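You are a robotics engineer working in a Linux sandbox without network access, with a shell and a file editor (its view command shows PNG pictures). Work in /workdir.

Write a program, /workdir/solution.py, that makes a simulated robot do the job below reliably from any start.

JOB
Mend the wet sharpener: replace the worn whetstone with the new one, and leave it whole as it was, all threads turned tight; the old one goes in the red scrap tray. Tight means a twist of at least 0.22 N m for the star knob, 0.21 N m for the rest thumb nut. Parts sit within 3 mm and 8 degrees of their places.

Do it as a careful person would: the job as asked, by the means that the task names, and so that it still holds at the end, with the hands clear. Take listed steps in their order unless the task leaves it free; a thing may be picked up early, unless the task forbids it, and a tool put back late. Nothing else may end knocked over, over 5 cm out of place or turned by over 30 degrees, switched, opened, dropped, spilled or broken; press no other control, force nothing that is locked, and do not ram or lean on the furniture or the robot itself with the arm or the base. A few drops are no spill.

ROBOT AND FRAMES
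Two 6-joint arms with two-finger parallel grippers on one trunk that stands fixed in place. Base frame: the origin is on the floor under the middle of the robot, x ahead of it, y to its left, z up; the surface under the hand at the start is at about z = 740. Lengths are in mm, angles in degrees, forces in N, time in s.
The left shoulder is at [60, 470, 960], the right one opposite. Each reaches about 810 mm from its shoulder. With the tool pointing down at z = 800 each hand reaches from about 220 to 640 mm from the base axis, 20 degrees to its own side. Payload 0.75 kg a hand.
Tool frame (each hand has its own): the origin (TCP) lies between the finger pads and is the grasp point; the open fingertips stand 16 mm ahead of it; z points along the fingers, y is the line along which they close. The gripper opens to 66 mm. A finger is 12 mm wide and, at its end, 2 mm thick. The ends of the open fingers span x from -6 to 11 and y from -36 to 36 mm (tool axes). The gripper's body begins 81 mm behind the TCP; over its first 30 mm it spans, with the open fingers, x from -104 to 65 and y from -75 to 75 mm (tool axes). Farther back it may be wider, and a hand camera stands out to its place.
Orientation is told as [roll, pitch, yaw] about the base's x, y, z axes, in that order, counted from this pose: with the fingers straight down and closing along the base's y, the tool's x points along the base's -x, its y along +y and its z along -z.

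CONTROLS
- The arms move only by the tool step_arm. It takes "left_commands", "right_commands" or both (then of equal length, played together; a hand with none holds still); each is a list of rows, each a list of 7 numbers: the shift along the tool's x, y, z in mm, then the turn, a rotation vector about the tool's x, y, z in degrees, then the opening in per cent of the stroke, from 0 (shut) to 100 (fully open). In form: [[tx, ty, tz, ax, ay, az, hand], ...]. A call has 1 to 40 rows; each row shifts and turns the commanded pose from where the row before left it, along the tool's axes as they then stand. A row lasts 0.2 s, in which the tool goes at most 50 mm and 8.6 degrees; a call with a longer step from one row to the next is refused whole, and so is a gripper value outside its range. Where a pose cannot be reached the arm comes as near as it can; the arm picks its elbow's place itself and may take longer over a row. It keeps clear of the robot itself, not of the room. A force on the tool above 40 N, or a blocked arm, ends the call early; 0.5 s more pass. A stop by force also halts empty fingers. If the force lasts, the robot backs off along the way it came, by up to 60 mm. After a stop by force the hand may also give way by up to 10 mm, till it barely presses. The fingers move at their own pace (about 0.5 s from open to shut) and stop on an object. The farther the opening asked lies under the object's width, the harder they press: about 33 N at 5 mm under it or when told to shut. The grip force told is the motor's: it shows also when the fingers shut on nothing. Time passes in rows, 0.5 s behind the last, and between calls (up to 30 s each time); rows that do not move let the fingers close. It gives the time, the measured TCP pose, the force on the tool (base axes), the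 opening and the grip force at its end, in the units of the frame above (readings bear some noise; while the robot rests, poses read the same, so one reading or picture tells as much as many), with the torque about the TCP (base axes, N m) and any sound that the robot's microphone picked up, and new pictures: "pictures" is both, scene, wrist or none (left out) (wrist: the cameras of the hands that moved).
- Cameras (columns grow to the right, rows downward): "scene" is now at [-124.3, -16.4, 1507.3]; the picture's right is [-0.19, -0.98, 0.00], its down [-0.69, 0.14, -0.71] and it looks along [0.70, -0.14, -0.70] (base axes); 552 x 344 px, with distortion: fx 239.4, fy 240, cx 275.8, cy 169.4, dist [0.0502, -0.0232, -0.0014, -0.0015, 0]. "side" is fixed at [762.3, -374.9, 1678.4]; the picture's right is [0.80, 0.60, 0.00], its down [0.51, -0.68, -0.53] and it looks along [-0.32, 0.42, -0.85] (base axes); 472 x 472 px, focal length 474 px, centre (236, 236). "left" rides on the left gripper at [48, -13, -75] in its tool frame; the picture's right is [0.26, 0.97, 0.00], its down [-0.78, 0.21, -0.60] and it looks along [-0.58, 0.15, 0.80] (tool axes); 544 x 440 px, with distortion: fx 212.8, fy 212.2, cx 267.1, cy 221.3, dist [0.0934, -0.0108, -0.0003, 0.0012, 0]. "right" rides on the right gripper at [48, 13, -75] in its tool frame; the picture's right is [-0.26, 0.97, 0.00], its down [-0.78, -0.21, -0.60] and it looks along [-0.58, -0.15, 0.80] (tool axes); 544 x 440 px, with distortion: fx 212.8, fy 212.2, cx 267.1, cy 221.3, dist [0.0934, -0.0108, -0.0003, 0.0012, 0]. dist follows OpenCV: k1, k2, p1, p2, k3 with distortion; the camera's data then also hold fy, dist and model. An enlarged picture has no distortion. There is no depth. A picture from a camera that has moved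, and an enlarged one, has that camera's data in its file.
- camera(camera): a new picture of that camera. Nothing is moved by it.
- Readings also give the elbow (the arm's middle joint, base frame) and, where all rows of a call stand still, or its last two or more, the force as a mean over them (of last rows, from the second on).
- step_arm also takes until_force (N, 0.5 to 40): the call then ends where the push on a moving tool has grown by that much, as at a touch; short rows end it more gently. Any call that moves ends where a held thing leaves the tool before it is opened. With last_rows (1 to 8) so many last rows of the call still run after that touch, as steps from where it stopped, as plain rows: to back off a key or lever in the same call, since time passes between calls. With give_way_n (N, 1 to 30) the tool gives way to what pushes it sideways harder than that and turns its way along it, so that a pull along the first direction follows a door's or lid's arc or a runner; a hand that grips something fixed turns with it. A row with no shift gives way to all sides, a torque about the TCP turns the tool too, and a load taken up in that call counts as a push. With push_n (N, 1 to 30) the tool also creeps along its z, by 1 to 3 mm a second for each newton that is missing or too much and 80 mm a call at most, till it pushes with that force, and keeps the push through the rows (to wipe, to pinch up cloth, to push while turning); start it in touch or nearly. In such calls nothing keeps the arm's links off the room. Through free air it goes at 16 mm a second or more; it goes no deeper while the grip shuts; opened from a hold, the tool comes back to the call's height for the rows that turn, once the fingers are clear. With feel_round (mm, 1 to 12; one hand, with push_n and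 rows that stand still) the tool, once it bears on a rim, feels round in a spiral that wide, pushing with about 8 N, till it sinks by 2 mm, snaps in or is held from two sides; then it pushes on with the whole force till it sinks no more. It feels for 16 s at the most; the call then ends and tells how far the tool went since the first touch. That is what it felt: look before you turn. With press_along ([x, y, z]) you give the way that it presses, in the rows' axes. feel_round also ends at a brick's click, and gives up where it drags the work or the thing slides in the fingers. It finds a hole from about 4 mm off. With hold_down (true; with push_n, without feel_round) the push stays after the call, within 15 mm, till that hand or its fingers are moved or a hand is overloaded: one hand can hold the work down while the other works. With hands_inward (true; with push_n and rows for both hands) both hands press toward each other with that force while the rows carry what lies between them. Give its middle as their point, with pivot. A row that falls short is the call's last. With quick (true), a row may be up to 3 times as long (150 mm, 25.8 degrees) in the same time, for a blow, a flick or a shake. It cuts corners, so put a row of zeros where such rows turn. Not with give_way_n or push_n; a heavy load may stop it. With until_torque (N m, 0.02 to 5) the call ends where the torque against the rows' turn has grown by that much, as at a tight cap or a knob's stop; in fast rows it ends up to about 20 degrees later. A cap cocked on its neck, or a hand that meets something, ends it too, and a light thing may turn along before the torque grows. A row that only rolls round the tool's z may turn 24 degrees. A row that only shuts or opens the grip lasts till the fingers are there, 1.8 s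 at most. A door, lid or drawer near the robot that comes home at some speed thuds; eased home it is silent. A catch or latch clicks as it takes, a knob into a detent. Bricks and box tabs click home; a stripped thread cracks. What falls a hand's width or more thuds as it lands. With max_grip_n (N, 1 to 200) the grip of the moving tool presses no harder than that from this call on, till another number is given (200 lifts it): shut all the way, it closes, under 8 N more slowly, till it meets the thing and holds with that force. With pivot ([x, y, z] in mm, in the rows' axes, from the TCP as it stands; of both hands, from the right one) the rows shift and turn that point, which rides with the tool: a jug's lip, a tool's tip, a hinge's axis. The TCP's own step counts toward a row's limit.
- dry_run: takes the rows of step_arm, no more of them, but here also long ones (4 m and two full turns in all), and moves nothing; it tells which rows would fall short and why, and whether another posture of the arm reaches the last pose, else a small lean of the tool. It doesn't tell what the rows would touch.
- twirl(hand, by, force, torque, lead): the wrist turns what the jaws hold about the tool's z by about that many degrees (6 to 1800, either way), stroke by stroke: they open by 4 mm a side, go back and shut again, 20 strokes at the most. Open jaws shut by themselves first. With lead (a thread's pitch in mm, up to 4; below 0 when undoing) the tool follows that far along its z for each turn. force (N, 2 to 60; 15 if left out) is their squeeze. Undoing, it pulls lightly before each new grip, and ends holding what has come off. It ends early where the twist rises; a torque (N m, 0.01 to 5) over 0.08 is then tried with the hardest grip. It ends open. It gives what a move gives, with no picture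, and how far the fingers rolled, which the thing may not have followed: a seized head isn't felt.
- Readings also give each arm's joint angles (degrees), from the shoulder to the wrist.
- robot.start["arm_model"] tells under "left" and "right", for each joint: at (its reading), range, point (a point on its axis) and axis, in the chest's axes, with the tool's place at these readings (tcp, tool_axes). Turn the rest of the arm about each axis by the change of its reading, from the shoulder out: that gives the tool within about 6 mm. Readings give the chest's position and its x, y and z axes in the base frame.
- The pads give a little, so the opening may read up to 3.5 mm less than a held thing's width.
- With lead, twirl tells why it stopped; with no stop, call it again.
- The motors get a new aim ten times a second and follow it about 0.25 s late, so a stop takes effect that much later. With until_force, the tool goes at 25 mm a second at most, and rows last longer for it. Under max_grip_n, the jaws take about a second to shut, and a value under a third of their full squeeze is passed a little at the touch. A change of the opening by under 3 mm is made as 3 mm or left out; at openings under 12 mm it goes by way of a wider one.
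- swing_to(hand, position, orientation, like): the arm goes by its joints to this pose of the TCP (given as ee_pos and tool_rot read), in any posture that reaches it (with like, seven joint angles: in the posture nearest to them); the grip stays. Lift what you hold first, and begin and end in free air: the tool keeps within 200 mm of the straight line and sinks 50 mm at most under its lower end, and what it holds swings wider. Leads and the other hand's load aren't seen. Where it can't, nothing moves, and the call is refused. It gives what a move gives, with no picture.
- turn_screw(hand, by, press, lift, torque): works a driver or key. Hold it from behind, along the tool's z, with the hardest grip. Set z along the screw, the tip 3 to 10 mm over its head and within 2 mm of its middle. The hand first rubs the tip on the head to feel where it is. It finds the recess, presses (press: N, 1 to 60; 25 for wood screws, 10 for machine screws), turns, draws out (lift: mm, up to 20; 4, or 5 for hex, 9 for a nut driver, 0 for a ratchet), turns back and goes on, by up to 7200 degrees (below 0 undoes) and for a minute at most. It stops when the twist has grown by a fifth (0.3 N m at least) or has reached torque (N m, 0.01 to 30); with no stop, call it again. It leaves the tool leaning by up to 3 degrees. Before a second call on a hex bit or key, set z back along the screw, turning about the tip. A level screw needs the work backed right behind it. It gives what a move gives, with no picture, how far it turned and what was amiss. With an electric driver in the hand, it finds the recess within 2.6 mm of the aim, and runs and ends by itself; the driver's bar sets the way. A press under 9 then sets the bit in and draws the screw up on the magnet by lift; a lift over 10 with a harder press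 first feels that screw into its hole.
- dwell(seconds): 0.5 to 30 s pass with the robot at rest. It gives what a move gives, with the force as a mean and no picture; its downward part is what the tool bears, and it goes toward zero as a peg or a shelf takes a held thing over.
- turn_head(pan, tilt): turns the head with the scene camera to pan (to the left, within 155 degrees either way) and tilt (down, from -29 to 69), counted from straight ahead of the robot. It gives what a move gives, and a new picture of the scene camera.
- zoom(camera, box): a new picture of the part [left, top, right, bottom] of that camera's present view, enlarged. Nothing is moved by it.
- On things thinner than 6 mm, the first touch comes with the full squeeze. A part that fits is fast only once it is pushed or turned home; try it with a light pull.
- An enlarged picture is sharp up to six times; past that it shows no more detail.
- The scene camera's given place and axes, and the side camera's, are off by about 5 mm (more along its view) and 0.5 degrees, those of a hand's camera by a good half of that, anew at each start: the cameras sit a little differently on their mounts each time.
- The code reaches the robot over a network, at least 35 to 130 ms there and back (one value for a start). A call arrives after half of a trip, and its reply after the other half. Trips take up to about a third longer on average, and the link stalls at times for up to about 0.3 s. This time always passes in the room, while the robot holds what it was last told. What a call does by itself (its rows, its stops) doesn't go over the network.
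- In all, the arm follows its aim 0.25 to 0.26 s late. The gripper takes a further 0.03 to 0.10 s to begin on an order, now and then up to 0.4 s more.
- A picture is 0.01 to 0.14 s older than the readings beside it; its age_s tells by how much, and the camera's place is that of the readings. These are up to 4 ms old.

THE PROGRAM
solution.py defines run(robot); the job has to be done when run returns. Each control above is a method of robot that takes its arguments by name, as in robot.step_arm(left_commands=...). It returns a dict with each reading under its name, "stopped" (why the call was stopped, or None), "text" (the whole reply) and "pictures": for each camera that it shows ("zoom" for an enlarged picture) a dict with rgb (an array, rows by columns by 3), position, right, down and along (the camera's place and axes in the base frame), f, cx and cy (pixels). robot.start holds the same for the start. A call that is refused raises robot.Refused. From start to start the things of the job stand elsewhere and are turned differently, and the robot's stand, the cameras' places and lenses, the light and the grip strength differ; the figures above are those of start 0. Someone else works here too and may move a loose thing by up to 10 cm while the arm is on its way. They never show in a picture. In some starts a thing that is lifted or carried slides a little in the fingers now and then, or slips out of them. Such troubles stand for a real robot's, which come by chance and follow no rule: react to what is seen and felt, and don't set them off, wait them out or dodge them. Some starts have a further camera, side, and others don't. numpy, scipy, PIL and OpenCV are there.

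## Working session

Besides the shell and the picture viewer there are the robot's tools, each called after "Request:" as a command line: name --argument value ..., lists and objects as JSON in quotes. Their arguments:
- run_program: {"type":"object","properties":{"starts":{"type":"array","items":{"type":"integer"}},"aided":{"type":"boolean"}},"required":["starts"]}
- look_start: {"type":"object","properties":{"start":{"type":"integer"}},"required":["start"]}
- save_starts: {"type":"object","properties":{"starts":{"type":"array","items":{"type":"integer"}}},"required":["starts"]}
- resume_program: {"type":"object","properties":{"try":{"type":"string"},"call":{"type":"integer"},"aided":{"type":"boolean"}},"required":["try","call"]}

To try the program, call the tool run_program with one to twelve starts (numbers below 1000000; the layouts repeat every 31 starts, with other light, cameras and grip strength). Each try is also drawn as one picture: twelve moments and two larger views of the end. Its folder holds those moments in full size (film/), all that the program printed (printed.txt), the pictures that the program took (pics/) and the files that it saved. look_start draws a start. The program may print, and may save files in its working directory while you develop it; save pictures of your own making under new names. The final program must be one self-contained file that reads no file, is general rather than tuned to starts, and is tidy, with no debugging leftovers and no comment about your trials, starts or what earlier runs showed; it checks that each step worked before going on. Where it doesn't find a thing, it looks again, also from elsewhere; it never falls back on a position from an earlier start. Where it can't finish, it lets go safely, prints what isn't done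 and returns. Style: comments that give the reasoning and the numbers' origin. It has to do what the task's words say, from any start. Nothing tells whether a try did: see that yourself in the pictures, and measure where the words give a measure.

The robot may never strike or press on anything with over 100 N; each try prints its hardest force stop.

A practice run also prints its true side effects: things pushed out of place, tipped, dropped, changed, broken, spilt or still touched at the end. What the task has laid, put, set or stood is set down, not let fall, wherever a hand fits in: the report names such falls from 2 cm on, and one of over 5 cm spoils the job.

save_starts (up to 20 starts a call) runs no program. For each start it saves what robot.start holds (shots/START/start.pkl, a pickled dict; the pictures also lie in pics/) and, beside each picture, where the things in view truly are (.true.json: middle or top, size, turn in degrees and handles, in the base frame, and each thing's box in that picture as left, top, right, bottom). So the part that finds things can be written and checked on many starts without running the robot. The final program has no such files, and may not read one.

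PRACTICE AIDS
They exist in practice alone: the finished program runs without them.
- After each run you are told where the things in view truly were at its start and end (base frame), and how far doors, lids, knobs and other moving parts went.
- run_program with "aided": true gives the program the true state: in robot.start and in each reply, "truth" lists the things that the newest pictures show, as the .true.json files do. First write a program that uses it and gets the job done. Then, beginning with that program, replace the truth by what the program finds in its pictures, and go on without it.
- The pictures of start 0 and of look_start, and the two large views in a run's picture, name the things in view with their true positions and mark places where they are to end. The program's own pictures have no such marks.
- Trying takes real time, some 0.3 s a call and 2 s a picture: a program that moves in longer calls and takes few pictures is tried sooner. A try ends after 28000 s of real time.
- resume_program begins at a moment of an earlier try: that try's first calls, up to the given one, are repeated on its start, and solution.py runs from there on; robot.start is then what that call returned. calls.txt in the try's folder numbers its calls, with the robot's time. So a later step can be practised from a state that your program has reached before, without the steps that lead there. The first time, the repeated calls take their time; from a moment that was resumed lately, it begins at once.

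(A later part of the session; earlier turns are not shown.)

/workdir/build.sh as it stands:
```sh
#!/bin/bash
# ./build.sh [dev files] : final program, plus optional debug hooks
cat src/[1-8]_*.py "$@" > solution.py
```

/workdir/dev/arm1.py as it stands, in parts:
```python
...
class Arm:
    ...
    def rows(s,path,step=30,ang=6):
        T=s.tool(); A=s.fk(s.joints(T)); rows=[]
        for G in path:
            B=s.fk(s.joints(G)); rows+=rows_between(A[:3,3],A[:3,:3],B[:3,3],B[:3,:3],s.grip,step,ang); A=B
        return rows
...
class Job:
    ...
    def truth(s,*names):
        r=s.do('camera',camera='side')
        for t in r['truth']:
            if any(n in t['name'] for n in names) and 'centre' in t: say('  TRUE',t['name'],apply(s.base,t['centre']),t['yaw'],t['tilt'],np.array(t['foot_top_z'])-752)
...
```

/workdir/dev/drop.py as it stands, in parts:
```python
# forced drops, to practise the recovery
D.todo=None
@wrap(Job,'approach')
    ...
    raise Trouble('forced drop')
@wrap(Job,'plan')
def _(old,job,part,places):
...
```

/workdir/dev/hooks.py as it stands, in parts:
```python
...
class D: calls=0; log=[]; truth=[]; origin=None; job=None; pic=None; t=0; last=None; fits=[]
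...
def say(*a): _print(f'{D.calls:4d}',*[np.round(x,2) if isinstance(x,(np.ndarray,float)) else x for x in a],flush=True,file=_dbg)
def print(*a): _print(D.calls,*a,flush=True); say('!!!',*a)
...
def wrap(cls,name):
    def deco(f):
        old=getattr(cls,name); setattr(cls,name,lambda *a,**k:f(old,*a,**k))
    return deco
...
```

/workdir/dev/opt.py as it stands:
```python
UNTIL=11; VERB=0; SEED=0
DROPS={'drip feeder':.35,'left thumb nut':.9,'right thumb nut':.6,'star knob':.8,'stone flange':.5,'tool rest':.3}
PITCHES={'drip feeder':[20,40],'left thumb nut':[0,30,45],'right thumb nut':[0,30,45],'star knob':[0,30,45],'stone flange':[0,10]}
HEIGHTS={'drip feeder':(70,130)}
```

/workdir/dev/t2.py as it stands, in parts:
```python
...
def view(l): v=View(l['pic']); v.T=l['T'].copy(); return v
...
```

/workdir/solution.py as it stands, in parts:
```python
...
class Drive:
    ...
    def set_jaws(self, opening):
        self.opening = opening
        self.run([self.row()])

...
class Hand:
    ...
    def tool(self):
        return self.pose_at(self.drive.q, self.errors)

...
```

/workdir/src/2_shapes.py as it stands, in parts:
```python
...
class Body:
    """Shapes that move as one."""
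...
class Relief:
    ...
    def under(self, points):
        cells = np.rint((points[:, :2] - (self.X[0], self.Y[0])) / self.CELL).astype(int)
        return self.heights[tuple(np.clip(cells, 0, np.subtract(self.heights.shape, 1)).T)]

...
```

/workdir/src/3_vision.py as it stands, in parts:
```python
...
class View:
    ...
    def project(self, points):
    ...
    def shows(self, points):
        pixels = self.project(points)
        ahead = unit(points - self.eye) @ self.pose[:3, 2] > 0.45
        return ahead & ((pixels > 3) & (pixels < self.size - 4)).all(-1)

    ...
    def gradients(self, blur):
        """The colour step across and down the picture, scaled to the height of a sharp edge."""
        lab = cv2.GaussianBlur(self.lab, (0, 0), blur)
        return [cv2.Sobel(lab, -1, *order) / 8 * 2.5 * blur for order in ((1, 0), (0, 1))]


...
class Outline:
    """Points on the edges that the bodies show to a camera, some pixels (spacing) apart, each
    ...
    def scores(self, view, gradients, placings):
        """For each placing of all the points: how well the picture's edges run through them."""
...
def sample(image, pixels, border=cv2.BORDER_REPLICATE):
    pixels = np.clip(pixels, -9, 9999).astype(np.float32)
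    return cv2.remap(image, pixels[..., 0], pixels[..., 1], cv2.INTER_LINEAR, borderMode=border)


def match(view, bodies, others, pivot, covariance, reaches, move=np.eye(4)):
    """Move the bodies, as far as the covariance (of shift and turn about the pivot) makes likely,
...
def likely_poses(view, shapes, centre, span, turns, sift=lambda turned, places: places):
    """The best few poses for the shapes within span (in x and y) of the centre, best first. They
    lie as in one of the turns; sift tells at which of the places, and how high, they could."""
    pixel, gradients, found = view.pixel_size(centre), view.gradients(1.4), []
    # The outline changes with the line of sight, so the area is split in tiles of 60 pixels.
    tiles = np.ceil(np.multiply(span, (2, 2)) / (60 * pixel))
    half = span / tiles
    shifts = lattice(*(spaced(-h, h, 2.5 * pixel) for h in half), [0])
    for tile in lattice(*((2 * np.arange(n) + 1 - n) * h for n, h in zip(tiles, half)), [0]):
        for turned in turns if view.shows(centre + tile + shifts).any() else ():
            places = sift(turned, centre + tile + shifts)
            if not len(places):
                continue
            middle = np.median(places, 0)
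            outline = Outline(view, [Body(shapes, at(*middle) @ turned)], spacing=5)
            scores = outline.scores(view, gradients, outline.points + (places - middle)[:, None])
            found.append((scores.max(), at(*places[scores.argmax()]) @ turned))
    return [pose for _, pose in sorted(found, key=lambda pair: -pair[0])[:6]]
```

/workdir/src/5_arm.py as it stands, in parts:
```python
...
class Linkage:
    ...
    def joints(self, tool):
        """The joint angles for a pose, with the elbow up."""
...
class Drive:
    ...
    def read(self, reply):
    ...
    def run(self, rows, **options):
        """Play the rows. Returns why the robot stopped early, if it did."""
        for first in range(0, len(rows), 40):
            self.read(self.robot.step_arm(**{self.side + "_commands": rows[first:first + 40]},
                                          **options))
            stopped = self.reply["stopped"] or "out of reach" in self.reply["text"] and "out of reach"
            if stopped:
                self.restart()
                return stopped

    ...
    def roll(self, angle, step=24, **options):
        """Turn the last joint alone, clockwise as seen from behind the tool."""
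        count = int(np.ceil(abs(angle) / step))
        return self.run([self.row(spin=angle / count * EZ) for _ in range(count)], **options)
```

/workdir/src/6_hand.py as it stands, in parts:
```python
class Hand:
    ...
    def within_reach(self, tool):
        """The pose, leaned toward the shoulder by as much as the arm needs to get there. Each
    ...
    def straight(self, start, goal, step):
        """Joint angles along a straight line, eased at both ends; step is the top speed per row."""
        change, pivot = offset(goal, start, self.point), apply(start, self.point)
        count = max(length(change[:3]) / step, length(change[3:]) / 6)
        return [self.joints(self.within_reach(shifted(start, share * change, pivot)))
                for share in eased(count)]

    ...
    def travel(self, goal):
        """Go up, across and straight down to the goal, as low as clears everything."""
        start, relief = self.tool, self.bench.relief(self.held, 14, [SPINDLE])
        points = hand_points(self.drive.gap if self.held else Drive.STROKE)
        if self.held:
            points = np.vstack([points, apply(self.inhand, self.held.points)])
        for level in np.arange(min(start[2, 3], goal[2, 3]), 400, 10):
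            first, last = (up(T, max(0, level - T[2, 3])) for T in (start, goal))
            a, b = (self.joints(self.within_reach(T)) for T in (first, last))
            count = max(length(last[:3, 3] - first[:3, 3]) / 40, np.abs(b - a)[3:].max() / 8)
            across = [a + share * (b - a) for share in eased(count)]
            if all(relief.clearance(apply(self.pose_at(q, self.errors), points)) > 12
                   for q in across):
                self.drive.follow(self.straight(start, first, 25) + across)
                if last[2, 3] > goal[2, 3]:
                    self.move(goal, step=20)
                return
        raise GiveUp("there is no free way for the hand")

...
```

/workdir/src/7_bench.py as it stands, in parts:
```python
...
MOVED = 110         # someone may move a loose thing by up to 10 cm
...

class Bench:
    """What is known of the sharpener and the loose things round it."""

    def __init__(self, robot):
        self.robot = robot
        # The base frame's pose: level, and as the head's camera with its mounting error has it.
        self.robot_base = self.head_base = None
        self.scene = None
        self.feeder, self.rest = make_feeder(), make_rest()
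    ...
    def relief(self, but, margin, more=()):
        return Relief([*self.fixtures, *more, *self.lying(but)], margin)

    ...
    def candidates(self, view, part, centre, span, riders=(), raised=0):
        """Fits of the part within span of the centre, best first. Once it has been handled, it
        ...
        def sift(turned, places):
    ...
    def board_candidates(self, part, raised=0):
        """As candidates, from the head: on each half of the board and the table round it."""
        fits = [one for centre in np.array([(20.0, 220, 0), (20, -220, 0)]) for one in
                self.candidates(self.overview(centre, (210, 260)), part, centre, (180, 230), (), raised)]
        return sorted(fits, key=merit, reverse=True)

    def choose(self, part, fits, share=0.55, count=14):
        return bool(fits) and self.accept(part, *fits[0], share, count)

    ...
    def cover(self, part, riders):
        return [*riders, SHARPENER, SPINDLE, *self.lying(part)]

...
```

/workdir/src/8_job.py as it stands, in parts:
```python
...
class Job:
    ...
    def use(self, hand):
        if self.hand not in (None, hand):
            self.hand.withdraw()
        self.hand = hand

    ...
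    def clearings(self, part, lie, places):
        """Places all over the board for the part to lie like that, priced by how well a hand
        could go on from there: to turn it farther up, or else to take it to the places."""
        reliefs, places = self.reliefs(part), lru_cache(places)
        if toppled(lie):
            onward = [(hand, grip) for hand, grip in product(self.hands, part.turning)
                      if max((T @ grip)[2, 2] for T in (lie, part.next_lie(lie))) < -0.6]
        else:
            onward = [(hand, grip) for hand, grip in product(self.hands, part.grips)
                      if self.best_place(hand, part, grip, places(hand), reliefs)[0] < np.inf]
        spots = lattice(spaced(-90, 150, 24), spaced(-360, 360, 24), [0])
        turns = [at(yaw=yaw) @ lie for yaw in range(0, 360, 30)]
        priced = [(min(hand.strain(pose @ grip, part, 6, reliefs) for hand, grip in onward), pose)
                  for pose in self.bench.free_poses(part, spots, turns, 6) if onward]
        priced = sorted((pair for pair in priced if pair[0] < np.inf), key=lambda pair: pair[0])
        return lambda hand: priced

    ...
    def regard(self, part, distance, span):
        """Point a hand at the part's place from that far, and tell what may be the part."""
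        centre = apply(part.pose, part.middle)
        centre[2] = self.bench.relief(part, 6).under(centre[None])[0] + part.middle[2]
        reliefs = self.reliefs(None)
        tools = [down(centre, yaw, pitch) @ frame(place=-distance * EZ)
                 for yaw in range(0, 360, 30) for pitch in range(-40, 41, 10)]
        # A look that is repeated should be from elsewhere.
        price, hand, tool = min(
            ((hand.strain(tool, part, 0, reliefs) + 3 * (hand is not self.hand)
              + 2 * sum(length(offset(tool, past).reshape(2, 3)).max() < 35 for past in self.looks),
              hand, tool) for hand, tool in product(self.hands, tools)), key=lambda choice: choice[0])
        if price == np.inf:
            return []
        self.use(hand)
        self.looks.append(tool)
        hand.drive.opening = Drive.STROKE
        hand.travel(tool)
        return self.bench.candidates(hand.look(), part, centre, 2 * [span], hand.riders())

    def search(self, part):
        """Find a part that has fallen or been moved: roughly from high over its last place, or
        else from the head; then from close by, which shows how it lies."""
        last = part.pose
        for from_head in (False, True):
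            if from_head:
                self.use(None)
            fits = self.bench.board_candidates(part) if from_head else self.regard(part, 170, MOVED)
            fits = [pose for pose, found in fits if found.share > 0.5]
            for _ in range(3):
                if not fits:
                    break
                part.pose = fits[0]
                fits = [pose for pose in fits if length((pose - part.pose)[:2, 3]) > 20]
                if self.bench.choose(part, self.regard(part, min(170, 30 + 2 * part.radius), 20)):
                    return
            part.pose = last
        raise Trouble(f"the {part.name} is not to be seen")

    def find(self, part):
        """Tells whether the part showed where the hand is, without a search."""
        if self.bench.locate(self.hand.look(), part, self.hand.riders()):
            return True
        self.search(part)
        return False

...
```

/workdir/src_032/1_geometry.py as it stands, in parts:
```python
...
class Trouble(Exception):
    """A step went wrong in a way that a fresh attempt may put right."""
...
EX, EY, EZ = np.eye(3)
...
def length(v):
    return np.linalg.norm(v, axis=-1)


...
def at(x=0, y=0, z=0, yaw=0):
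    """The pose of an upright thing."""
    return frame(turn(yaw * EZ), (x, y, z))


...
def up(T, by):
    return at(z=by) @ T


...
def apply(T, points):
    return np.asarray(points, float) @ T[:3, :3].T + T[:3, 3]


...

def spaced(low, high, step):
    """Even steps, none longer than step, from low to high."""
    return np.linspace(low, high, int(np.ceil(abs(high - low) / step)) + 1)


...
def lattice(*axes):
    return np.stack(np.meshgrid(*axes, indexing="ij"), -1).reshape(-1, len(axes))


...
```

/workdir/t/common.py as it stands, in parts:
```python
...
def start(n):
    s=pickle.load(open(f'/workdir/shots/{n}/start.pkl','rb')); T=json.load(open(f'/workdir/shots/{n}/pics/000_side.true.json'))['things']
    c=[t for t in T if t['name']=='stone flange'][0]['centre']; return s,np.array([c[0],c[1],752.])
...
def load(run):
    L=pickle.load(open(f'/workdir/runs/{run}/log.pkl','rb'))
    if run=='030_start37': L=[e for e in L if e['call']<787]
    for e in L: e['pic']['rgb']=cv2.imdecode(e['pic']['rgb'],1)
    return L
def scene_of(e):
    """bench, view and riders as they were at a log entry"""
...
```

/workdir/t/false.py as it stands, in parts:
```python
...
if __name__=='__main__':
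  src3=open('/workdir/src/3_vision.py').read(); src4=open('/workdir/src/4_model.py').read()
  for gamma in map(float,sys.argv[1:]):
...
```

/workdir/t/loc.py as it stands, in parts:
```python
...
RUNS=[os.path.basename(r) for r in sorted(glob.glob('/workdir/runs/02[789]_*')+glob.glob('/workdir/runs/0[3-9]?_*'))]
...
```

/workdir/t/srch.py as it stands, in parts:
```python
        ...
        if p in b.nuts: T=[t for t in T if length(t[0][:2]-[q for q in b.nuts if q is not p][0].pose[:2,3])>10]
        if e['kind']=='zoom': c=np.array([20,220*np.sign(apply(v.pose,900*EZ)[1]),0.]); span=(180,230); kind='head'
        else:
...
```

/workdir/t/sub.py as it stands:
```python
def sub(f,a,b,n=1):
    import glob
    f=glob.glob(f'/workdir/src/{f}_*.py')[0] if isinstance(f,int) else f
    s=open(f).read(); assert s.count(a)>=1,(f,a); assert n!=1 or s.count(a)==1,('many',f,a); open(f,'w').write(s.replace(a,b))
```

View /workdir/v/a.png

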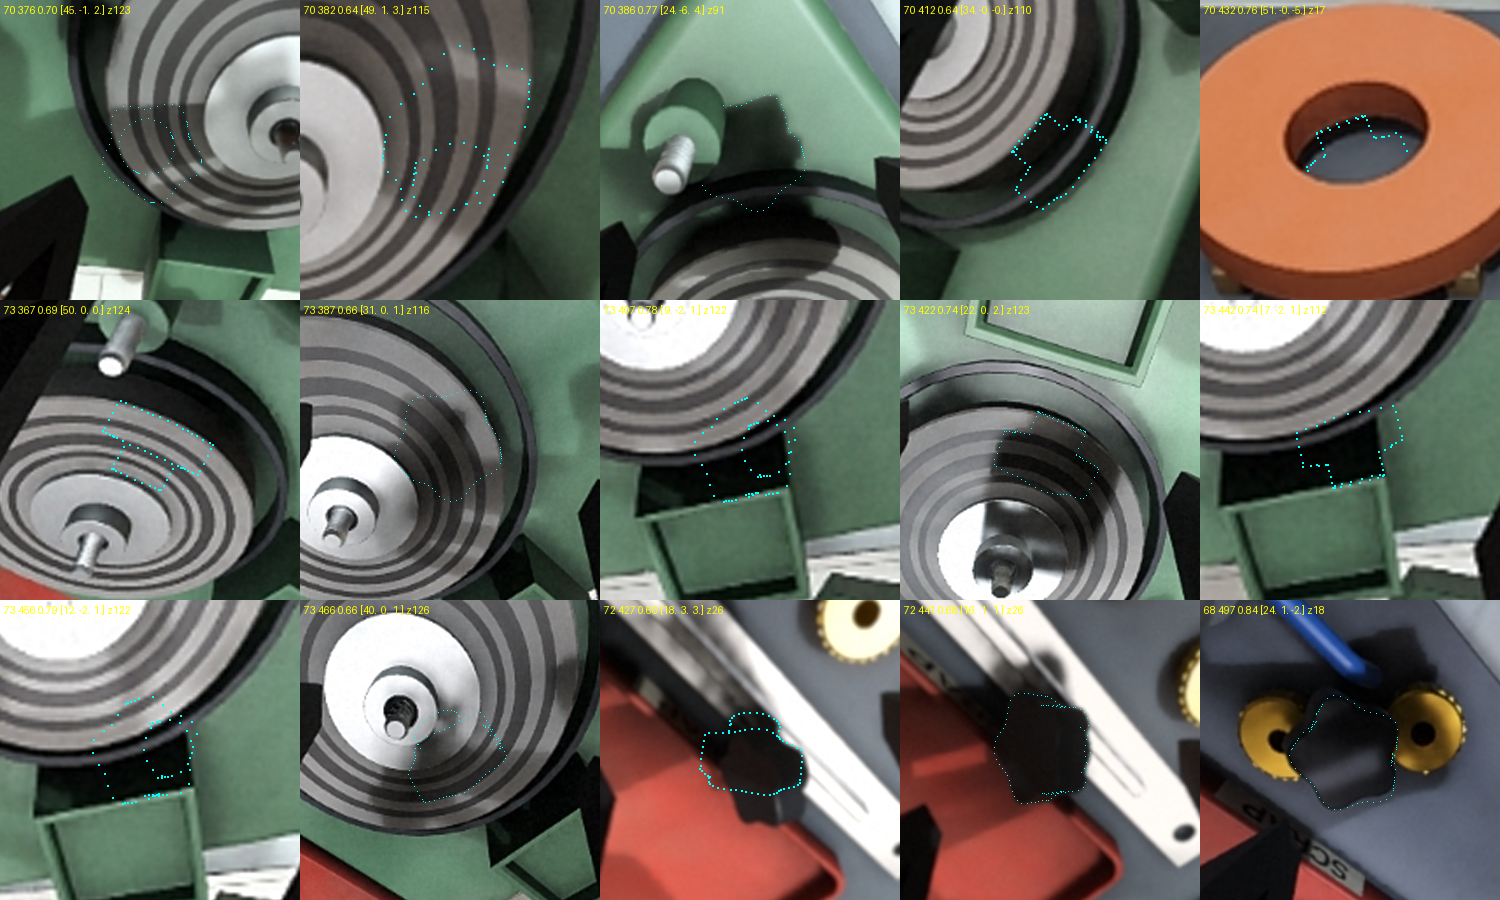

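```bash
cd /workdir && cat > /tmp/fp3.py <<'EOF'
exec(open('/workdir/t/loc.py').read().split("\nif __name__")[0])
import re
S=[]
for run in ['032_start'+r for r in '68 69 70 72 73 76'.split()]:
    L={e['call']:e for e in load(run)}; n=0
    for line in open(f'/workdir/runs/{run}/dbg.txt'):
        m=re.match(r'\s*(\d+)\s+cands star knob cpu',line)
        if not m: continue
        n+=1
        if n>22: break
        k=int(m[1]); e=L[k]; b,v,Q,riders=scene_of(e); p=Q['star knob']; tc,t=truth(e,p,p.pose)
        if e['kind']=='zoom': c=np.array([20,220*np.sign(apply(v.pose,900*EZ)[1]),0.]); span=(180,230)
        else:
            c=apply(p.pose,p.middle); c[2]=b.relief(p,6).under(c[None])[0]+p.middle[2]; span=2*[110 if length(e['tool'][:3,3]-c)>150 else 20]
        fits=b.candidates(v,p,c,span,riders)
        if tc is not None and v.shows(tc): fits+=b.candidates(v,p,tc,(10,10),riders)[:1]
        seen=[]
        for pose,f in sorted(fits,key=merit,reverse=True):
            if f.share<.5 or any(length(apply(pose,p.middle)-q)<20 for q in seen): continue
            seen.append(apply(pose,p.middle)); d=length(seen[-1]-tc) if tc is not None else 999
            if d<12 or d>35: S.append((run,k,pose,f.share,f.count,d<12))
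pickle.dump(S,open('/tmp/fp3.pkl','wb')); print(len(S),sum(s[-1] for s in S))
EOF
time OMP_NUM_THREADS=1 python3 /tmp/fp3.py
```

```text
78 26
real	4m21.179s
user	4m20.933s
sys	0m0.296s
```

```bash
cd /workdir && cat > /tmp/fp4.py <<'EOF'
exec(open('/workdir/t/loc.py').read().split("\nif __name__")[0])
S=pickle.load(open('/tmp/fp3.pkl','rb')); Ls={}
items=[]
for run,k,pose,share,count,true in S:
    if run not in Ls: Ls[run]={e['call']:e for e in load(run)}
    items.append((Ls[run][k],pose,share,'drop' if true else 'false',run[-2:],k))
for run in RUNS[::2]:
    for e in load(run):
        for s in e.get('seen',[]):
            if s[0]=='star knob' and s[2] and e['truth'] and not run.startswith('032'):
                items.append((e,s[1],.9,'seat' if s[1][2,3]>110 else 'stand',run[-2:],e['call']))
R=defaultdict(list)
for e,pose,share,kind,run,k in items:
    b,v,Q,riders=scene_of(e); p=Q['star knob']; body=Body(p.shapes,pose); oth=b.cover(p,riders)
    o=Outline(v,[body],oth); g=v.gradients(1.0)
    if len(o.points)<8: continue
    sc=o.scores(v,g,o.points[None])[0]
    pts=apply(pose,p.core); col=sample(v.lab,v.project(pts[None]))[0]; med=np.median(col,0)
    # the ring round the silhouette
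    hull=cv2.convexHull(v.project(apply(pose,p.points)).astype(np.float32))[:,0]; mid=hull.mean(0)
    ang=np.linspace(0,2*np.pi,36,endpoint=False); D=np.c_[np.cos(ang),np.sin(ang)]
    eq=ConvexHull(hull).equations; r=np.min(np.where(D@eq[:,:2].T>0,-(eq[:,:2]@mid+eq[:,2])/np.maximum(D@eq[:,:2].T,1e-9),1e9),1)
    out=sample(v.lab,(mid+D*(r*1.1+2)[:,None])[None])[0]; ins=sample(v.lab,(mid+D*(r*.7)[:,None])[None])[0]
    d=out-ins; stand=((d[:,0]>6)|(length(d[:,1:])>6)).mean(); stand2=(length(out-med)>10).mean(); stand3=(out[:,0]>med[0]+8).mean()
    tang=np.median(np.abs(ins[:,0]-np.roll(ins[:,0],1)))
    gm=sample(np.hypot(g[0][...,0],g[1][...,0]),v.project(pts[None]))[0]
    R[kind].append((share,sc,stand,stand2,stand3,np.median(gm),med[0],np.mean(d[:,0])))
    if kind=='drop': print(run,k,np.round(R[kind][-1],2))
for j,n in enumerate('share score stand stand2 stand3 grad L dL'.split()):
    print(n)
    for kind,r in R.items(): print('    ',kind,len(r),np.percentile(np.array(r)[:,j],[0,5,25,50,75,95,100]))
pickle.dump(dict(R),open('/tmp/fp4.pkl','wb'))
EOF
time OMP_NUM_THREADS=1 python3 /tmp/fp4.py
```

```text
68 495 [ 0.96  0.28  0.81  0.83  0.58  0.43 43.39  8.88]
68 497 [ 0.84  0.18  0.67  0.89  0.53  4.91 24.15  9.84]
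69 376 [ 0.89  0.48  1.    1.    1.    0.62 32.7  44.88]
69 378 [ 0.95  0.49  0.97  0.92  0.94  2.39 20.57 38.7 ]
70 374 [ 0.72  0.17  0.83  0.81  0.81  6.24 37.91 28.75]
70 382 [ 0.81  0.19  0.97  1.    1.    7.58 16.09 27.25]
70 412 [ 0.67  0.28  0.64  0.81  0.69  8.57 30.56 10.39]
70 433 [ 0.89  0.11  0.75  0.83  0.83 10.63 31.21 16.13]
70 443 [ 0.84  0.15  0.61  0.83  0.61  8.45 18.74  8.27]
70 454 [ 0.78  0.16  0.47  0.58  0.61  3.05 38.46 15.75]
70 459 [ 0.51  0.13  0.61  0.86  0.83  6.82 44.24 23.33]
72 425 [ 0.89  0.25  0.92  0.92  0.78  1.35 24.93 34.34]
72 427 [ 0.6   0.16  0.81  0.69  0.64  1.08 17.76 24.91]
72 439 [ 0.92  0.34  0.94  0.97  0.89  2.78 30.68 34.86]
72 441 [ 0.71  0.22  0.81  0.81  0.75  0.91 15.68 25.91]
73 367 [ 0.79  0.12  0.53  0.53  0.5   6.86 24.34  7.17]
73 370 [ 0.74  0.2   0.81  0.83  0.81  5.8  36.77 19.42]
73 373 [ 0.81  0.18  0.67  0.72  0.5   5.52 16.22  9.04]
73 378 [ 0.87  0.12  0.67  0.92  0.53  7.11 27.82  3.02]
73 380 [ 0.96  0.18  0.5   0.75  0.61  6.75 29.6   5.98]
73 385 [ 0.86  0.15  0.81  0.92  0.92  9.76 34.83 17.37]
73 392 [ 0.71  0.1   0.61  0.89  0.64  7.37 44.36 11.98]
73 407 [ 0.77  0.07  0.64  0.72  0.64  6.95 49.46  5.74]
73 442 [ 0.74  0.08  0.61  0.69  0.06  8.47 63.94 -5.23]
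76 385 [ 0.96  0.35  1.    0.97  0.97  4.16 19.5  42.  ]
76 387 [ 0.86  0.28  0.89  0.86  0.86  3.34  7.49 37.15]
share
     drop 26 [0.51 0.61 0.74 0.83 0.89 0.96 0.96]
     false 52 [0.5  0.51 0.57 0.6  0.67 0.75 0.78]
     seat 110 [0.9 0.9 0.9 0.9 0.9 0.9 0.9]
     stand 47 [0.9 0.9 0.9 0.9 0.9 0.9 0.9]
score
     drop 26 [0.07 0.09 0.13 0.18 0.27 0.45 0.49]
     false 52 [0.07 0.08 0.12 0.15 0.17 0.23 0.28]
     seat 110 [0.23 0.32 0.39 0.44 0.5  0.57 0.6 ]
     stand 47 [0.21 0.23 0.27 0.31 0.34 0.41 0.41]
stand
     drop 26 [0.47 0.51 0.62 0.78 0.88 0.99 1.  ]
     false 52 [0.25 0.39 0.5  0.57 0.67 0.86 0.92]
     seat 110 [0.53 0.58 0.78 0.92 1.   1.   1.  ]
     stand 47 [0.64 0.73 0.92 0.94 1.   1.   1.  ]
stand2
     drop 26 [0.53 0.61 0.76 0.83 0.92 0.99 1.  ]
     false 52 [0.42 0.49 0.6  0.72 0.83 0.93 0.97]
     seat 110 [0.39 0.48 0.61 0.89 0.94 1.   1.  ]
     stand 47 [0.61 0.64 0.75 0.89 0.94 0.97 1.  ]
stand3
     drop 26 [0.06 0.5  0.61 0.72 0.85 0.99 1.  ]
     false 52 [0.11 0.21 0.39 0.53 0.67 0.86 0.86]
     seat 110 [0.39 0.47 0.61 0.81 0.92 0.97 1.  ]
     stand 47 [0.47 0.5  0.61 0.64 0.78 0.89 0.92]
grad
     drop 26 [ 0.43  0.69  2.85  6.02  7.3   9.46 10.63]
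     false 52 [ 0.77  1.07  1.87  4.38  8.47 11.08 17.58]
     seat 110 [0.41 0.51 0.86 1.47 1.99 2.95 3.93]
     stand 47 [0.63 0.72 0.93 1.2  1.74 2.3  2.7 ]
L
     drop 26 [ 7.49 15.78 19.77 30.08 37.63 48.18 63.94]
     false 52 [ 7.07  9.03 22.89 37.05 48.7  52.9  53.75]
     seat 110 [10.85 15.79 27.39 33.35 35.53 38.46 41.19]
     stand 47 [ 9.28 10.62 14.76 19.3  27.51 46.14 49.04]
dL
     drop 26 [-5.23  3.7   8.92 16.75 28.38 41.17 44.88]
     false 52 [-15.07  -2.21   4.92   9.87  16.34  28.9   35.55]
     seat 110 [13.06 15.34 21.77 24.72 30.89 38.69 44.84]
     stand 47 [ 4.28  5.82  7.66 11.76 18.94 30.96 31.74]
real	0m29.540s
user	0m28.153s
sys	0m1.633s
```

```bash
cd /workdir && cat > /tmp/e3.py <<'EOF'
exec(open('/workdir/t/sub.py').read())
old=open('/workdir/src/3_vision.py').read()
a=old.index('    for tile in lattice(*((2 * np')
sub(3,old[a:],'''    for tile in lattice(*((2 * np.arange(n) + 1 - n) * h for n, h in zip(tiles, half)), [0]):
        here = []
        for turned in turns if view.shows(centre + tile + shifts).any() else ():
            places = sift(turned, centre + tile + shifts)
            if not len(places):
                continue
            middle = np.median(places, 0)
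            outline = Outline(view, [Body(shapes, at(*middle) @ turned)], spacing=5)
            scores = outline.scores(view, gradients, outline.points + (places - middle)[:, None])
            here.append((-scores.max(), at(*places[scores.argmax()]) @ turned))
        found += sorted(here, key=first)[:3]        # so that one busy spot doesn't crowd out all
    return [pose for _, pose in sorted(found, key=first)[:15]]
''')
sub(1,'''def spaced(low''','''def first(items):
    return items[0]


def spaced(low''')
sub(8,'key=lambda choice: choice[0])','key=first)')
sub(8,'key=lambda pair: pair[0])','key=first)')
sub(5,'''        for first in range(0, len(rows), 40):
            self.read(self.robot.step_arm(**{self.side + "_commands": rows[first:first + 40]},
                                          **options))''','''        for k in range(0, len(rows), 40):
            self.read(self.robot.step_arm(**{self.side + "_commands": rows[k:k + 40]}, **options))''')
sub(6,'''            first, last = (up(T, max(0, level - T[2, 3])) for T in (start, goal))
            a, b = (self.joints(self.within_reach(T)) for T in (first, last))
            count = max(length(last[:3, 3] - first[:3, 3]) / 40, np.abs(b - a)[3:].max() / 8)''','''            here, there = (up(T, max(0, level - T[2, 3])) for T in (start, goal))
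            a, b = (self.joints(self.within_reach(T)) for T in (here, there))
            count = max(length(there[:3, 3] - here[:3, 3]) / 40, np.abs(b - a)[3:].max() / 8)''')
sub(6,'''self.straight(start, first, 25) + across)
                if last[2, 3]''','''self.straight(start, here, 25) + across)
                if there[2, 3]''')
old=open('/workdir/src/8_job.py').read()
a=old.index('    def search(self, part):'); b=old.index('    def find(self, part):')
sub(8,old[a:b],'''    def search(self, part):
        """Find a part that has fallen or been moved: roughly from high over its last place, or
        else from the head; then from close by, which shows how it lies. Shadows and grooves can
        match a small part by up to three quarters, so a weaker match counts only if it stays the
        best."""
        last, seen = part.pose, []
        for from_head in (False, True):
            if from_head:
                self.use(None)
            fits = self.bench.board_candidates(part) if from_head else self.regard(part, 170, MOVED)
            for part.pose in distinct(fits)[:3]:
                fits = self.regard(part, min(170, 30 + 2 * part.radius), 20)
                if self.bench.choose(part, fits, 0.78):
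                    return
                seen += fits[:1]
            part.pose = last
        if not self.bench.choose(part, sorted(seen, key=lambda fitted: -fitted[1].share)):
            raise Trouble(f"the {part.name} is not to be seen")

''')
sub(7,'''class Bench:''','''def distinct(fits):
    """The poses of the fits that match best, one for each place."""
    poses = []
    for pose, found in sorted(fits, key=lambda fitted: -fitted[1].share):
        if found.share > 0.5 and found.count > 13 and all(
                length((pose - other)[:2, 3]) > 25 for other in poses):
            poses.append(pose)
    return poses


class Bench:''')
EOF
python3 /tmp/e3.py
python3 - <<'EOF'
s=open('/workdir/t/srch.py').read()
s=s.replace("np.array([20,220*np.sign(apply(v.pose,900*EZ)[1]),0.]); span=(180,230); kind='head'","np.array([20,-220 if prev=='head' else 220,0.]); span=(180,230); kind='head'")
s=s.replace("        out=[]\n","        out=[]\n        if kind!='close': seen=[(q,[g for pp,g in fits if pp is q][0]) for q in distinct(fits)[:3]]\n")
open('/workdir/t/srch.py','w').write(s)
EOF
(OMP_NUM_THREADS=1 MAX=3 python3 t/srch.py rest > /tmp/s_rest.txt 2>&1;  OMP_NUM_THREADS=1 MAX=3 python3 t/srch.py feeder >> /tmp/s_rest.txt 2>&1; OMP_NUM_THREADS=1 MAX=3 python3 t/srch.py flange >> /tmp/s_rest.txt 2>&1 &) & MAX=20 OMP_NUM_THREADS=1 python3 t/srch.py knob | grep -v "close.*inspan .False"; cat /tmp/s_rest.txt
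```

```text
68 495 wide cpu 6 true [20] inspan [True] (28 0.97 t3 e9) (16 0.64 t43 e33) (15 0.63 t46 e40)
68 497 close cpu 3 true [20] inspan [True] (44 0.84 t1 e8) (18 0.50 t136 e9) (11 0.40 t176 e14)
69 376 wide cpu 8 true [45] inspan [True] (29 0.97 t2 e7)
69 378 close cpu 2 true [45] inspan [True] (52 0.95 t25 e3) (47 0.86 t4 e5) (47 0.71 t138 e7)
70 374 wide cpu 7 true [90] inspan [True] (12 0.82 t2 e9) (13 0.65 t45 e193) (13 0.59 t1 e88)
70 382 wide cpu 7 true [90] inspan [False] (19 0.68 t46 e311) (14 0.59 t137 e142) (19 0.57 t92 e303)
70 393 wide cpu 6 true [90] inspan [False] (16 0.64 t88 e247)
70 400 wide cpu 0 true [90] inspan [False]
70 404 wide cpu 0 true [90] inspan [False]
70 407 wide cpu 0 true [90] inspan [False]
70 412 wide cpu 10 true [90] inspan [False] (19 0.67 t136 e427) (21 0.65 t129 e340)
70 414 wide cpu 12 true [90] inspan [False] (25 0.66 t90 e331)
70 420 wide cpu 6 true [90] inspan [False] (16 0.63 t44 e377) (24 0.62 t175 e236)
70 425 wide cpu 5 true [90] inspan [False] (13 0.53 t2 e331)
70 430 wide cpu 0 true [90] inspan [False]
70 432 head cpu 20 true [90] inspan [False] (21 0.76 t138 e539) (18 0.60 t44 e515) (16 0.58 t43 e609)
70 433 head cpu 17 true [90] inspan [True] (37 0.89 t87 e1) (10 0.57 t46 e16) (10 0.53 t1 e69)
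70 443 wide cpu 10 true [90] inspan [False] (20 0.63 t88 e188) (21 0.59 t134 e331)
70 452 wide cpu 6 true [90] inspan [False] (11 0.70 t0 e146) (19 0.66 t89 e220) (13 0.56 t93 e197)
72 425 wide cpu 6 true [52] inspan [True] (29 0.78 t138 e2) (11 0.57 t90 e60) (8 0.54 t136 e58)
72 439 wide cpu 5 true [52] inspan [True] (32 0.92 t48 e7) (21 0.71 t83 e141) (21 0.67 t89 e83)
72 441 close cpu 1 true [52] inspan [True] (23 0.59 t22 e5) (18 0.61 t4 e8) (18 0.53 t49 e5)
73 367 wide cpu 7 true [90] inspan [True] (29 0.77 t87 e1) (24 0.69 t136 e128) (15 0.54 t88 e109)
73 378 wide cpu 7 true [90] inspan [True] (22 0.82 t45 e7) (18 0.75 t46 e103) (15 0.51 t177 e108)
73 385 wide cpu 6 true [90] inspan [True] (13 0.93 t2 e7) (17 0.61 t88 e115)
73 392 wide cpu 7 true [90] inspan [True] (15 1.00 t92 e6) (20 0.63 t133 e175)
73 407 wide cpu 7 true [90] inspan [False] (35 0.78 t135 e176) (16 0.63 t43 e191)
73 420 wide cpu 6 true [90] inspan [False] (25 0.71 t45 e185)
73 426 wide cpu 7 true [90] inspan [False]
73 434 wide cpu 8 true [90] inspan [False] (10 0.65 t1 e278) (13 0.59 t1 e201) (18 0.57 t91 e225)
73 442 wide cpu 8 true [90] inspan [False] (25 0.83 t46 e180) (14 0.56 t90 e196)
76 385 wide cpu 9 true [138] inspan [True] (28 0.85 t44 e3) (19 0.74 t43 e140) (24 0.68 t89 e25)
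76 387 close cpu 2 true [138] inspan [True] (48 0.80 t138 e1) (48 0.89 t24 e3) (37 0.65 t134 e8)
66 304 wide cpu 12 true [131] inspan [True]
66 306 head cpu 33 true [131] inspan [False] (66 0.59 t18 e665)
66 307 head cpu 19 true [131] inspan [True] (63 0.60 t11 e20) (53 0.56 t12 e26)
68 403 wide cpu 10 true [0] inspan [True] (170 0.95 t1 e1)
68 405 close cpu 2 true [0] inspan [True] (188 0.99 t1 e2) (143 0.85 t7 e11) (135 0.82 t4 e26)
69 262 wide cpu 13 true [7] inspan [True] (137 0.87 t18 e2)
69 264 close cpu 3 true [7] inspan [False] (160 0.91 t7 e2) (131 0.82 t11 e8) (126 0.81 t1 e15)
72 317 wide cpu 9 true [4] inspan [True] (107 0.83 t5 e3)
72 319 close cpu 2 true [4] inspan [True] (119 0.79 t8 e3) (96 0.71 t13 e9) (55 0.53 t14 e23)
73 257 wide cpu 10 true [0] inspan [True] (148 0.88 t1 e1)
73 259 close cpu 3 true [0] inspan [True] (150 0.90 t1 e1) (126 0.78 t5 e21) (115 0.75 t6 e18)
67 54 wide cpu 60 true [0] inspan [True] (79 1.00 t0 e1) (20 0.63 t88 e33) (17 0.61 t88 e41)
67 56 close cpu 3 true [0] inspan [True] (93 1.00 t1 e1) (23 0.55 t87 e28) (6 0.32 t89 e26)
68 50 wide cpu 61 true [90] inspan [True] (64 0.92 t89 e3)
68 52 close cpu 3 true [90] inspan [True] (62 0.88 t90 e3) (25 0.63 t93 e34) (14 0.36 t1 e16)
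```

```bash
cd /workdir && python3 - <<'EOF'
exec(open('/workdir/t/sub.py').read())
sub(8,'''            for part.pose in distinct(fits)[:3]:
''','''            for guess in distinct(fits)[:3]:
                part.pose = guess
''')
EOF
(OMP_NUM_THREADS=1 python3 t/loc.py "" > /tmp/loc_all.txt 2>&1 &); cat /tmp/s_rest.txt | tail -12; for f in runs/0{29,30,31,32}*/dbg.txt; do grep -B3 -H "STOPPED.*\(left the\|leaves\|slipped\|lost\)" $f | cut -c1-200; done | head -90; grep -h STOPPED runs/03*/dbg.txt | cut -c6- | sed 's/[0-9.]\+/N/g' | sort | uniq -c | sort -rn
```

```text
68 403 wide cpu 10 true [0] inspan [True] (170 0.95 t1 e1)
68 405 close cpu 2 true [0] inspan [True] (188 0.99 t1 e2) (143 0.85 t7 e11) (135 0.82 t4 e26)
69 262 wide cpu 13 true [7] inspan [True] (137 0.87 t18 e2)
69 264 close cpu 3 true [7] inspan [False] (160 0.91 t7 e2) (131 0.82 t11 e8) (126 0.81 t1 e15)
72 317 wide cpu 9 true [4] inspan [True] (107 0.83 t5 e3)
72 319 close cpu 2 true [4] inspan [True] (119 0.79 t8 e3) (96 0.71 t13 e9) (55 0.53 t14 e23)
73 257 wide cpu 10 true [0] inspan [True] (148 0.88 t1 e1)
73 259 close cpu 3 true [0] inspan [True] (150 0.90 t1 e1) (126 0.78 t5 e21) (115 0.75 t6 e18)
67 54 wide cpu 60 true [0] inspan [True] (79 1.00 t0 e1) (20 0.63 t88 e33) (17 0.61 t88 e41)
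67 56 close cpu 3 true [0] inspan [True] (93 1.00 t1 e1) (23 0.55 t87 e28) (6 0.32 t89 e26)
68 50 wide cpu 61 true [90] inspan [True] (64 0.92 t89 e3)
68 52 close cpu 3 true [90] inspan [True] (62 0.88 t90 e3) (25 0.63 t93 e34) (14 0.36 t1 e16)
runs/029_start1/dbg.txt- 446   settle 4 tol 0.9 [ 1.84 -1.79 -2.32] -> [-0.49  0.18 -0.05  0.13 -0.   -0.22]
runs/029_start1/dbg.txt- 448   took new stone 39.6 33.2 [ 8.42 44.81 24.34]
runs/029_start1/dbg.txt- 450   slide True 4:(0.8,0.2,1.0) 7:(2.2,-0.5,2.4) rot [-0.09 -0.76 -0.13] F [2.7, -2.1, -8.2]
runs/029_start1/dbg.txt: 451 STOPPED stopped in row 6 (left hand): the held thing left the tool; the commanded pose is now the measured one
runs/030_start32/dbg.txt- 211   settle 3 tol 0.9 [ 2.22  1.69 -2.41] -> [ 0.31 -0.42  0.15 -0.02  0.01 -0.02]
runs/030_start32/dbg.txt- 213   took right thumb nut 27.2 32.7 [ 2.03 -0.   21.71]
runs/030_start32/dbg.txt- 217   slide True 4:(-0.3,-0.3,0.6) 8:(0.6,0.6,0.6) 12:(-0.2,0.0,-0.1) 16:(0.7,0.4,0.3) rot [ 0.04 -0.01 -0.02] F [-0.1, -1.0, -3.0]
runs/030_start32/dbg.txt: 218 STOPPED stopped in row 7 (right hand): the held thing left the tool; the commanded pose is now the measured one
runs/030_start36/dbg.txt- 460   settle 1 tol 0.9 [ 0.19 -0.77 -3.29] -> [-0.46 -0.48  0.55 -0.04  0.04 -0.09]
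runs/030_start36/dbg.txt- 462   took stone flange 24.3 33.1 [ 2.41  0.   21.06]
runs/030_start36/dbg.txt- 464   slide True 4:(2.3,1.3,1.1) 7:(1.5,1.1,0.8) rot [ 0.23 -0.37 -0.08] F [1.2, -0.2, -3.5]
runs/030_start36/dbg.txt: 465 STOPPED stopped in row 9 (right hand): the held thing left the tool; the commanded pose is now the measured one
runs/030_start45/dbg.txt-  50   held drip feeder 0.9 149 [ 0.2  -0.13 -0.21 -0.42 -0.54 -0.27]  err [-1.   0.7 -0.7] yaw -90.0/-90.0 tilt 0.6/0
runs/030_start45/dbg.txt-  50   UNSEEN scrap tray 1.0 11 [  65.8  -274.3    -0.06] err [-4.2  0.7 -0.1] yaw 90.3/0.0 tilt 0.3/0 BAD
runs/030_start45/dbg.txt-  50   UNSEEN scrap tray 1.0 12 [  66.04 -275.06   -0.12] err [-3.9 -0.1 -0.1] yaw 0.9/0.0 tilt 0.6/0
runs/030_start45/dbg.txt:  51 STOPPED stopped in row 10 (right hand): the held thing left the tool; the commanded pose is now the measured one
--
runs/030_start45/dbg.txt- 304   settle 8 tol 1.0 [-0.66 -0.38 -4.71] -> [-2.14 -0.32 -3.18 -0.5   0.43  0.14]
runs/030_start45/dbg.txt- 318   settle 5 tol 1.0 [ -0.9   -2.25 -11.3 ] -> [ 0.14 -0.31  1.71  0.31 -0.26 -0.05]
runs/030_start45/dbg.txt- 341   settle 6 tol 1.0 [-0.34 -0.36 -0.95] -> [ 0.76  0.52 -0.6   0.21 -0.14  0.  ]
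runs/030_start45/dbg.txt: 343 STOPPED stopped in row 6 (right hand): the held thing left the tool; the commanded pose is now the measured one
runs/031_start54/dbg.txt- 724   settle 2 tol 0.9 [-0.88 -0.47 -3.32] -> [-0.84  0.07 -0.59 -0.02  0.19 -0.01]
runs/031_start54/dbg.txt- 726   took left thumb nut 27.4 32.9 [ 0.95 -0.   21.54]
runs/031_start54/dbg.txt- 728   slide True 4:(1.1,0.6,1.2) 7:(0.1,-0.3,1.2) rot [-0.03 -0.25 -0.02] F [-0.2, 0.7, -2.8]
runs/031_start54/dbg.txt: 729 STOPPED stopped in row 6 (right hand): the held thing left the tool; the commanded pose is now the measured one
runs/031_start63/dbg.txt-  48   held drip feeder 0.91 137 [-1.27 -0.3   3.36 -0.1   0.72 -0.42] SLID err [-1.4  0.4 -0.1] yaw -89.6/-90.0 tilt 0.8/1
runs/031_start63/dbg.txt-  48   UNSEEN scrap tray 1.0 10 [  71.21 -274.56    0.05] err [1.2 0.4 0.1] yaw 89.7/0.0 tilt 0.1/0
runs/031_start63/dbg.txt-  48   UNSEEN scrap tray 0.59 33 [  35.71 -275.25    1.04] err [-34.4  -0.3   1. ] yaw -0.3/0.0 tilt 0.8/0 BAD
runs/031_start63/dbg.txt:  49 STOPPED stopped in row 5 (right hand): the held thing left the tool; the commanded pose is now the measured one
--
runs/031_start63/dbg.txt- 708   settle 1 tol 0.9 [ 0.61  0.71 -3.59] -> [-0.86  0.07  0.02  0.09 -0.04  0.08]
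runs/031_start63/dbg.txt- 710   took left thumb nut 27.2 32.8 [ 1.9  -0.   20.99]
runs/031_start63/dbg.txt- 712   slide True 4:(-0.8,-0.5,-0.4) 7:(-0.8,-0.9,-0.2) rot [-0.24  0.3   0.01] F [1.4, 0.5, -2.0]
runs/031_start63/dbg.txt: 713 STOPPED stopped in row 9 (right hand): the held thing left the tool; the commanded pose is now the measured one
runs/031_start64/dbg.txt- 407   settle 3 tol 0.9 [-0.91 -0.35 -3.58] -> [-0.72  0.15 -0.88 -0.06  0.14  0.36]
runs/031_start64/dbg.txt- 409   took worn stone 40.6 32.2 [ 8.99 45.   24.89]
runs/031_start64/dbg.txt- 412   slide True 4:(-0.3,-2.1,-1.6) 9:(-0.0,-1.7,-0.8) 13:(-0.9,-2.6,-2.4) rot [-0.57  0.13  0.1 ] F [1.4, 1.9, -6.9]
runs/031_start64/dbg.txt: 413 STOPPED stopped in row 8 (right hand): the held thing left the tool; the commanded pose is now the measured one
     47 STOPPED stopped in row N (right hand): the torque grew by the amount asked; the commanded pose is now the measured one
     26 STOPPED stopped in row N (left hand): the torque grew by the amount asked; the commanded pose is now the measured one
      8 STOPPED stopped in row N (right hand): the held thing left the tool; the commanded pose is now the measured one
      2 STOPPED stopped in row N (right hand): the force on the tool passed its limit at N N (the readings are from after the stop); the commanded pose is now the measured one
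      2 STOPPED stopped in row N (left hand): the arm was blocked; the commanded pose is now the measured one
      1 STOPPED stopped in row N (right hand): the arm was blocked (hand on something outside); the commanded pose is now the measured one
```

```bash
cd /workdir && python3 - <<'EOF'
s=open('dev/drop.py').read()
a=s.index('D.todo=None'); b=s.index("@wrap(Job,'plan')")
open('dev/watch.py','w').write('\n'+s[b:])
open('dev/slip.py','w').write('''
# forced slips early in a carry, as the real ones come
D.rng=None; D.cut=None; D.slipped={}
@wrap(Job,'approach')
def _(old,job,part,places):
    if D.rng is None: D.rng=np.random.default_rng(int(abs(np.sum(D.start['left_ee_pos'])+np.sum(D.start['right_ee_pos']))*10)+SEED)
    key=(part.name,job.bench.worn.pose[2,3]<50)
    if key not in D.slipped:
        D.slipped[key]=1
        if D.rng.random()<SLIPS[part.name]: D.cut=int(D.rng.integers(5,11) if D.rng.random()<.7 else D.rng.integers(11,25)); D.what=part.name
    return old(job,part,places)
@wrap(Drive,'follow')
def _(old,d,path,free=True,**k):
    if D.cut is None: return old(d,path,free,**k)
    n,D.cut=D.cut,None; old(d,path[:n],False); d.set_jaws(min(66,d.gap+5)); say('DROPPED',D.what,D.job.hand.tool[:3,3],n,len(path)); d.robot.dwell(seconds=.5); d.set_jaws(0)
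    raise Trouble('forced drop')
''')
open('dev/opt.py','w').write('''
UNTIL=None; VERB=0; SEED=0
SLIPS={'drip feeder':.15,'left thumb nut':.2,'right thumb nut':.2,'star knob':.35,'stone flange':.25,'tool rest':.2,'worn stone':.2,'new stone':.25}
''')
EOF
./build.sh dev/hooks.py dev/watch.py dev/slip.py dev/opt.py && python3 -m py_compile solution.py && cp -r src src_033 && sleep 200; cat /tmp/loc_all.txt
```

```text
(no output)
```

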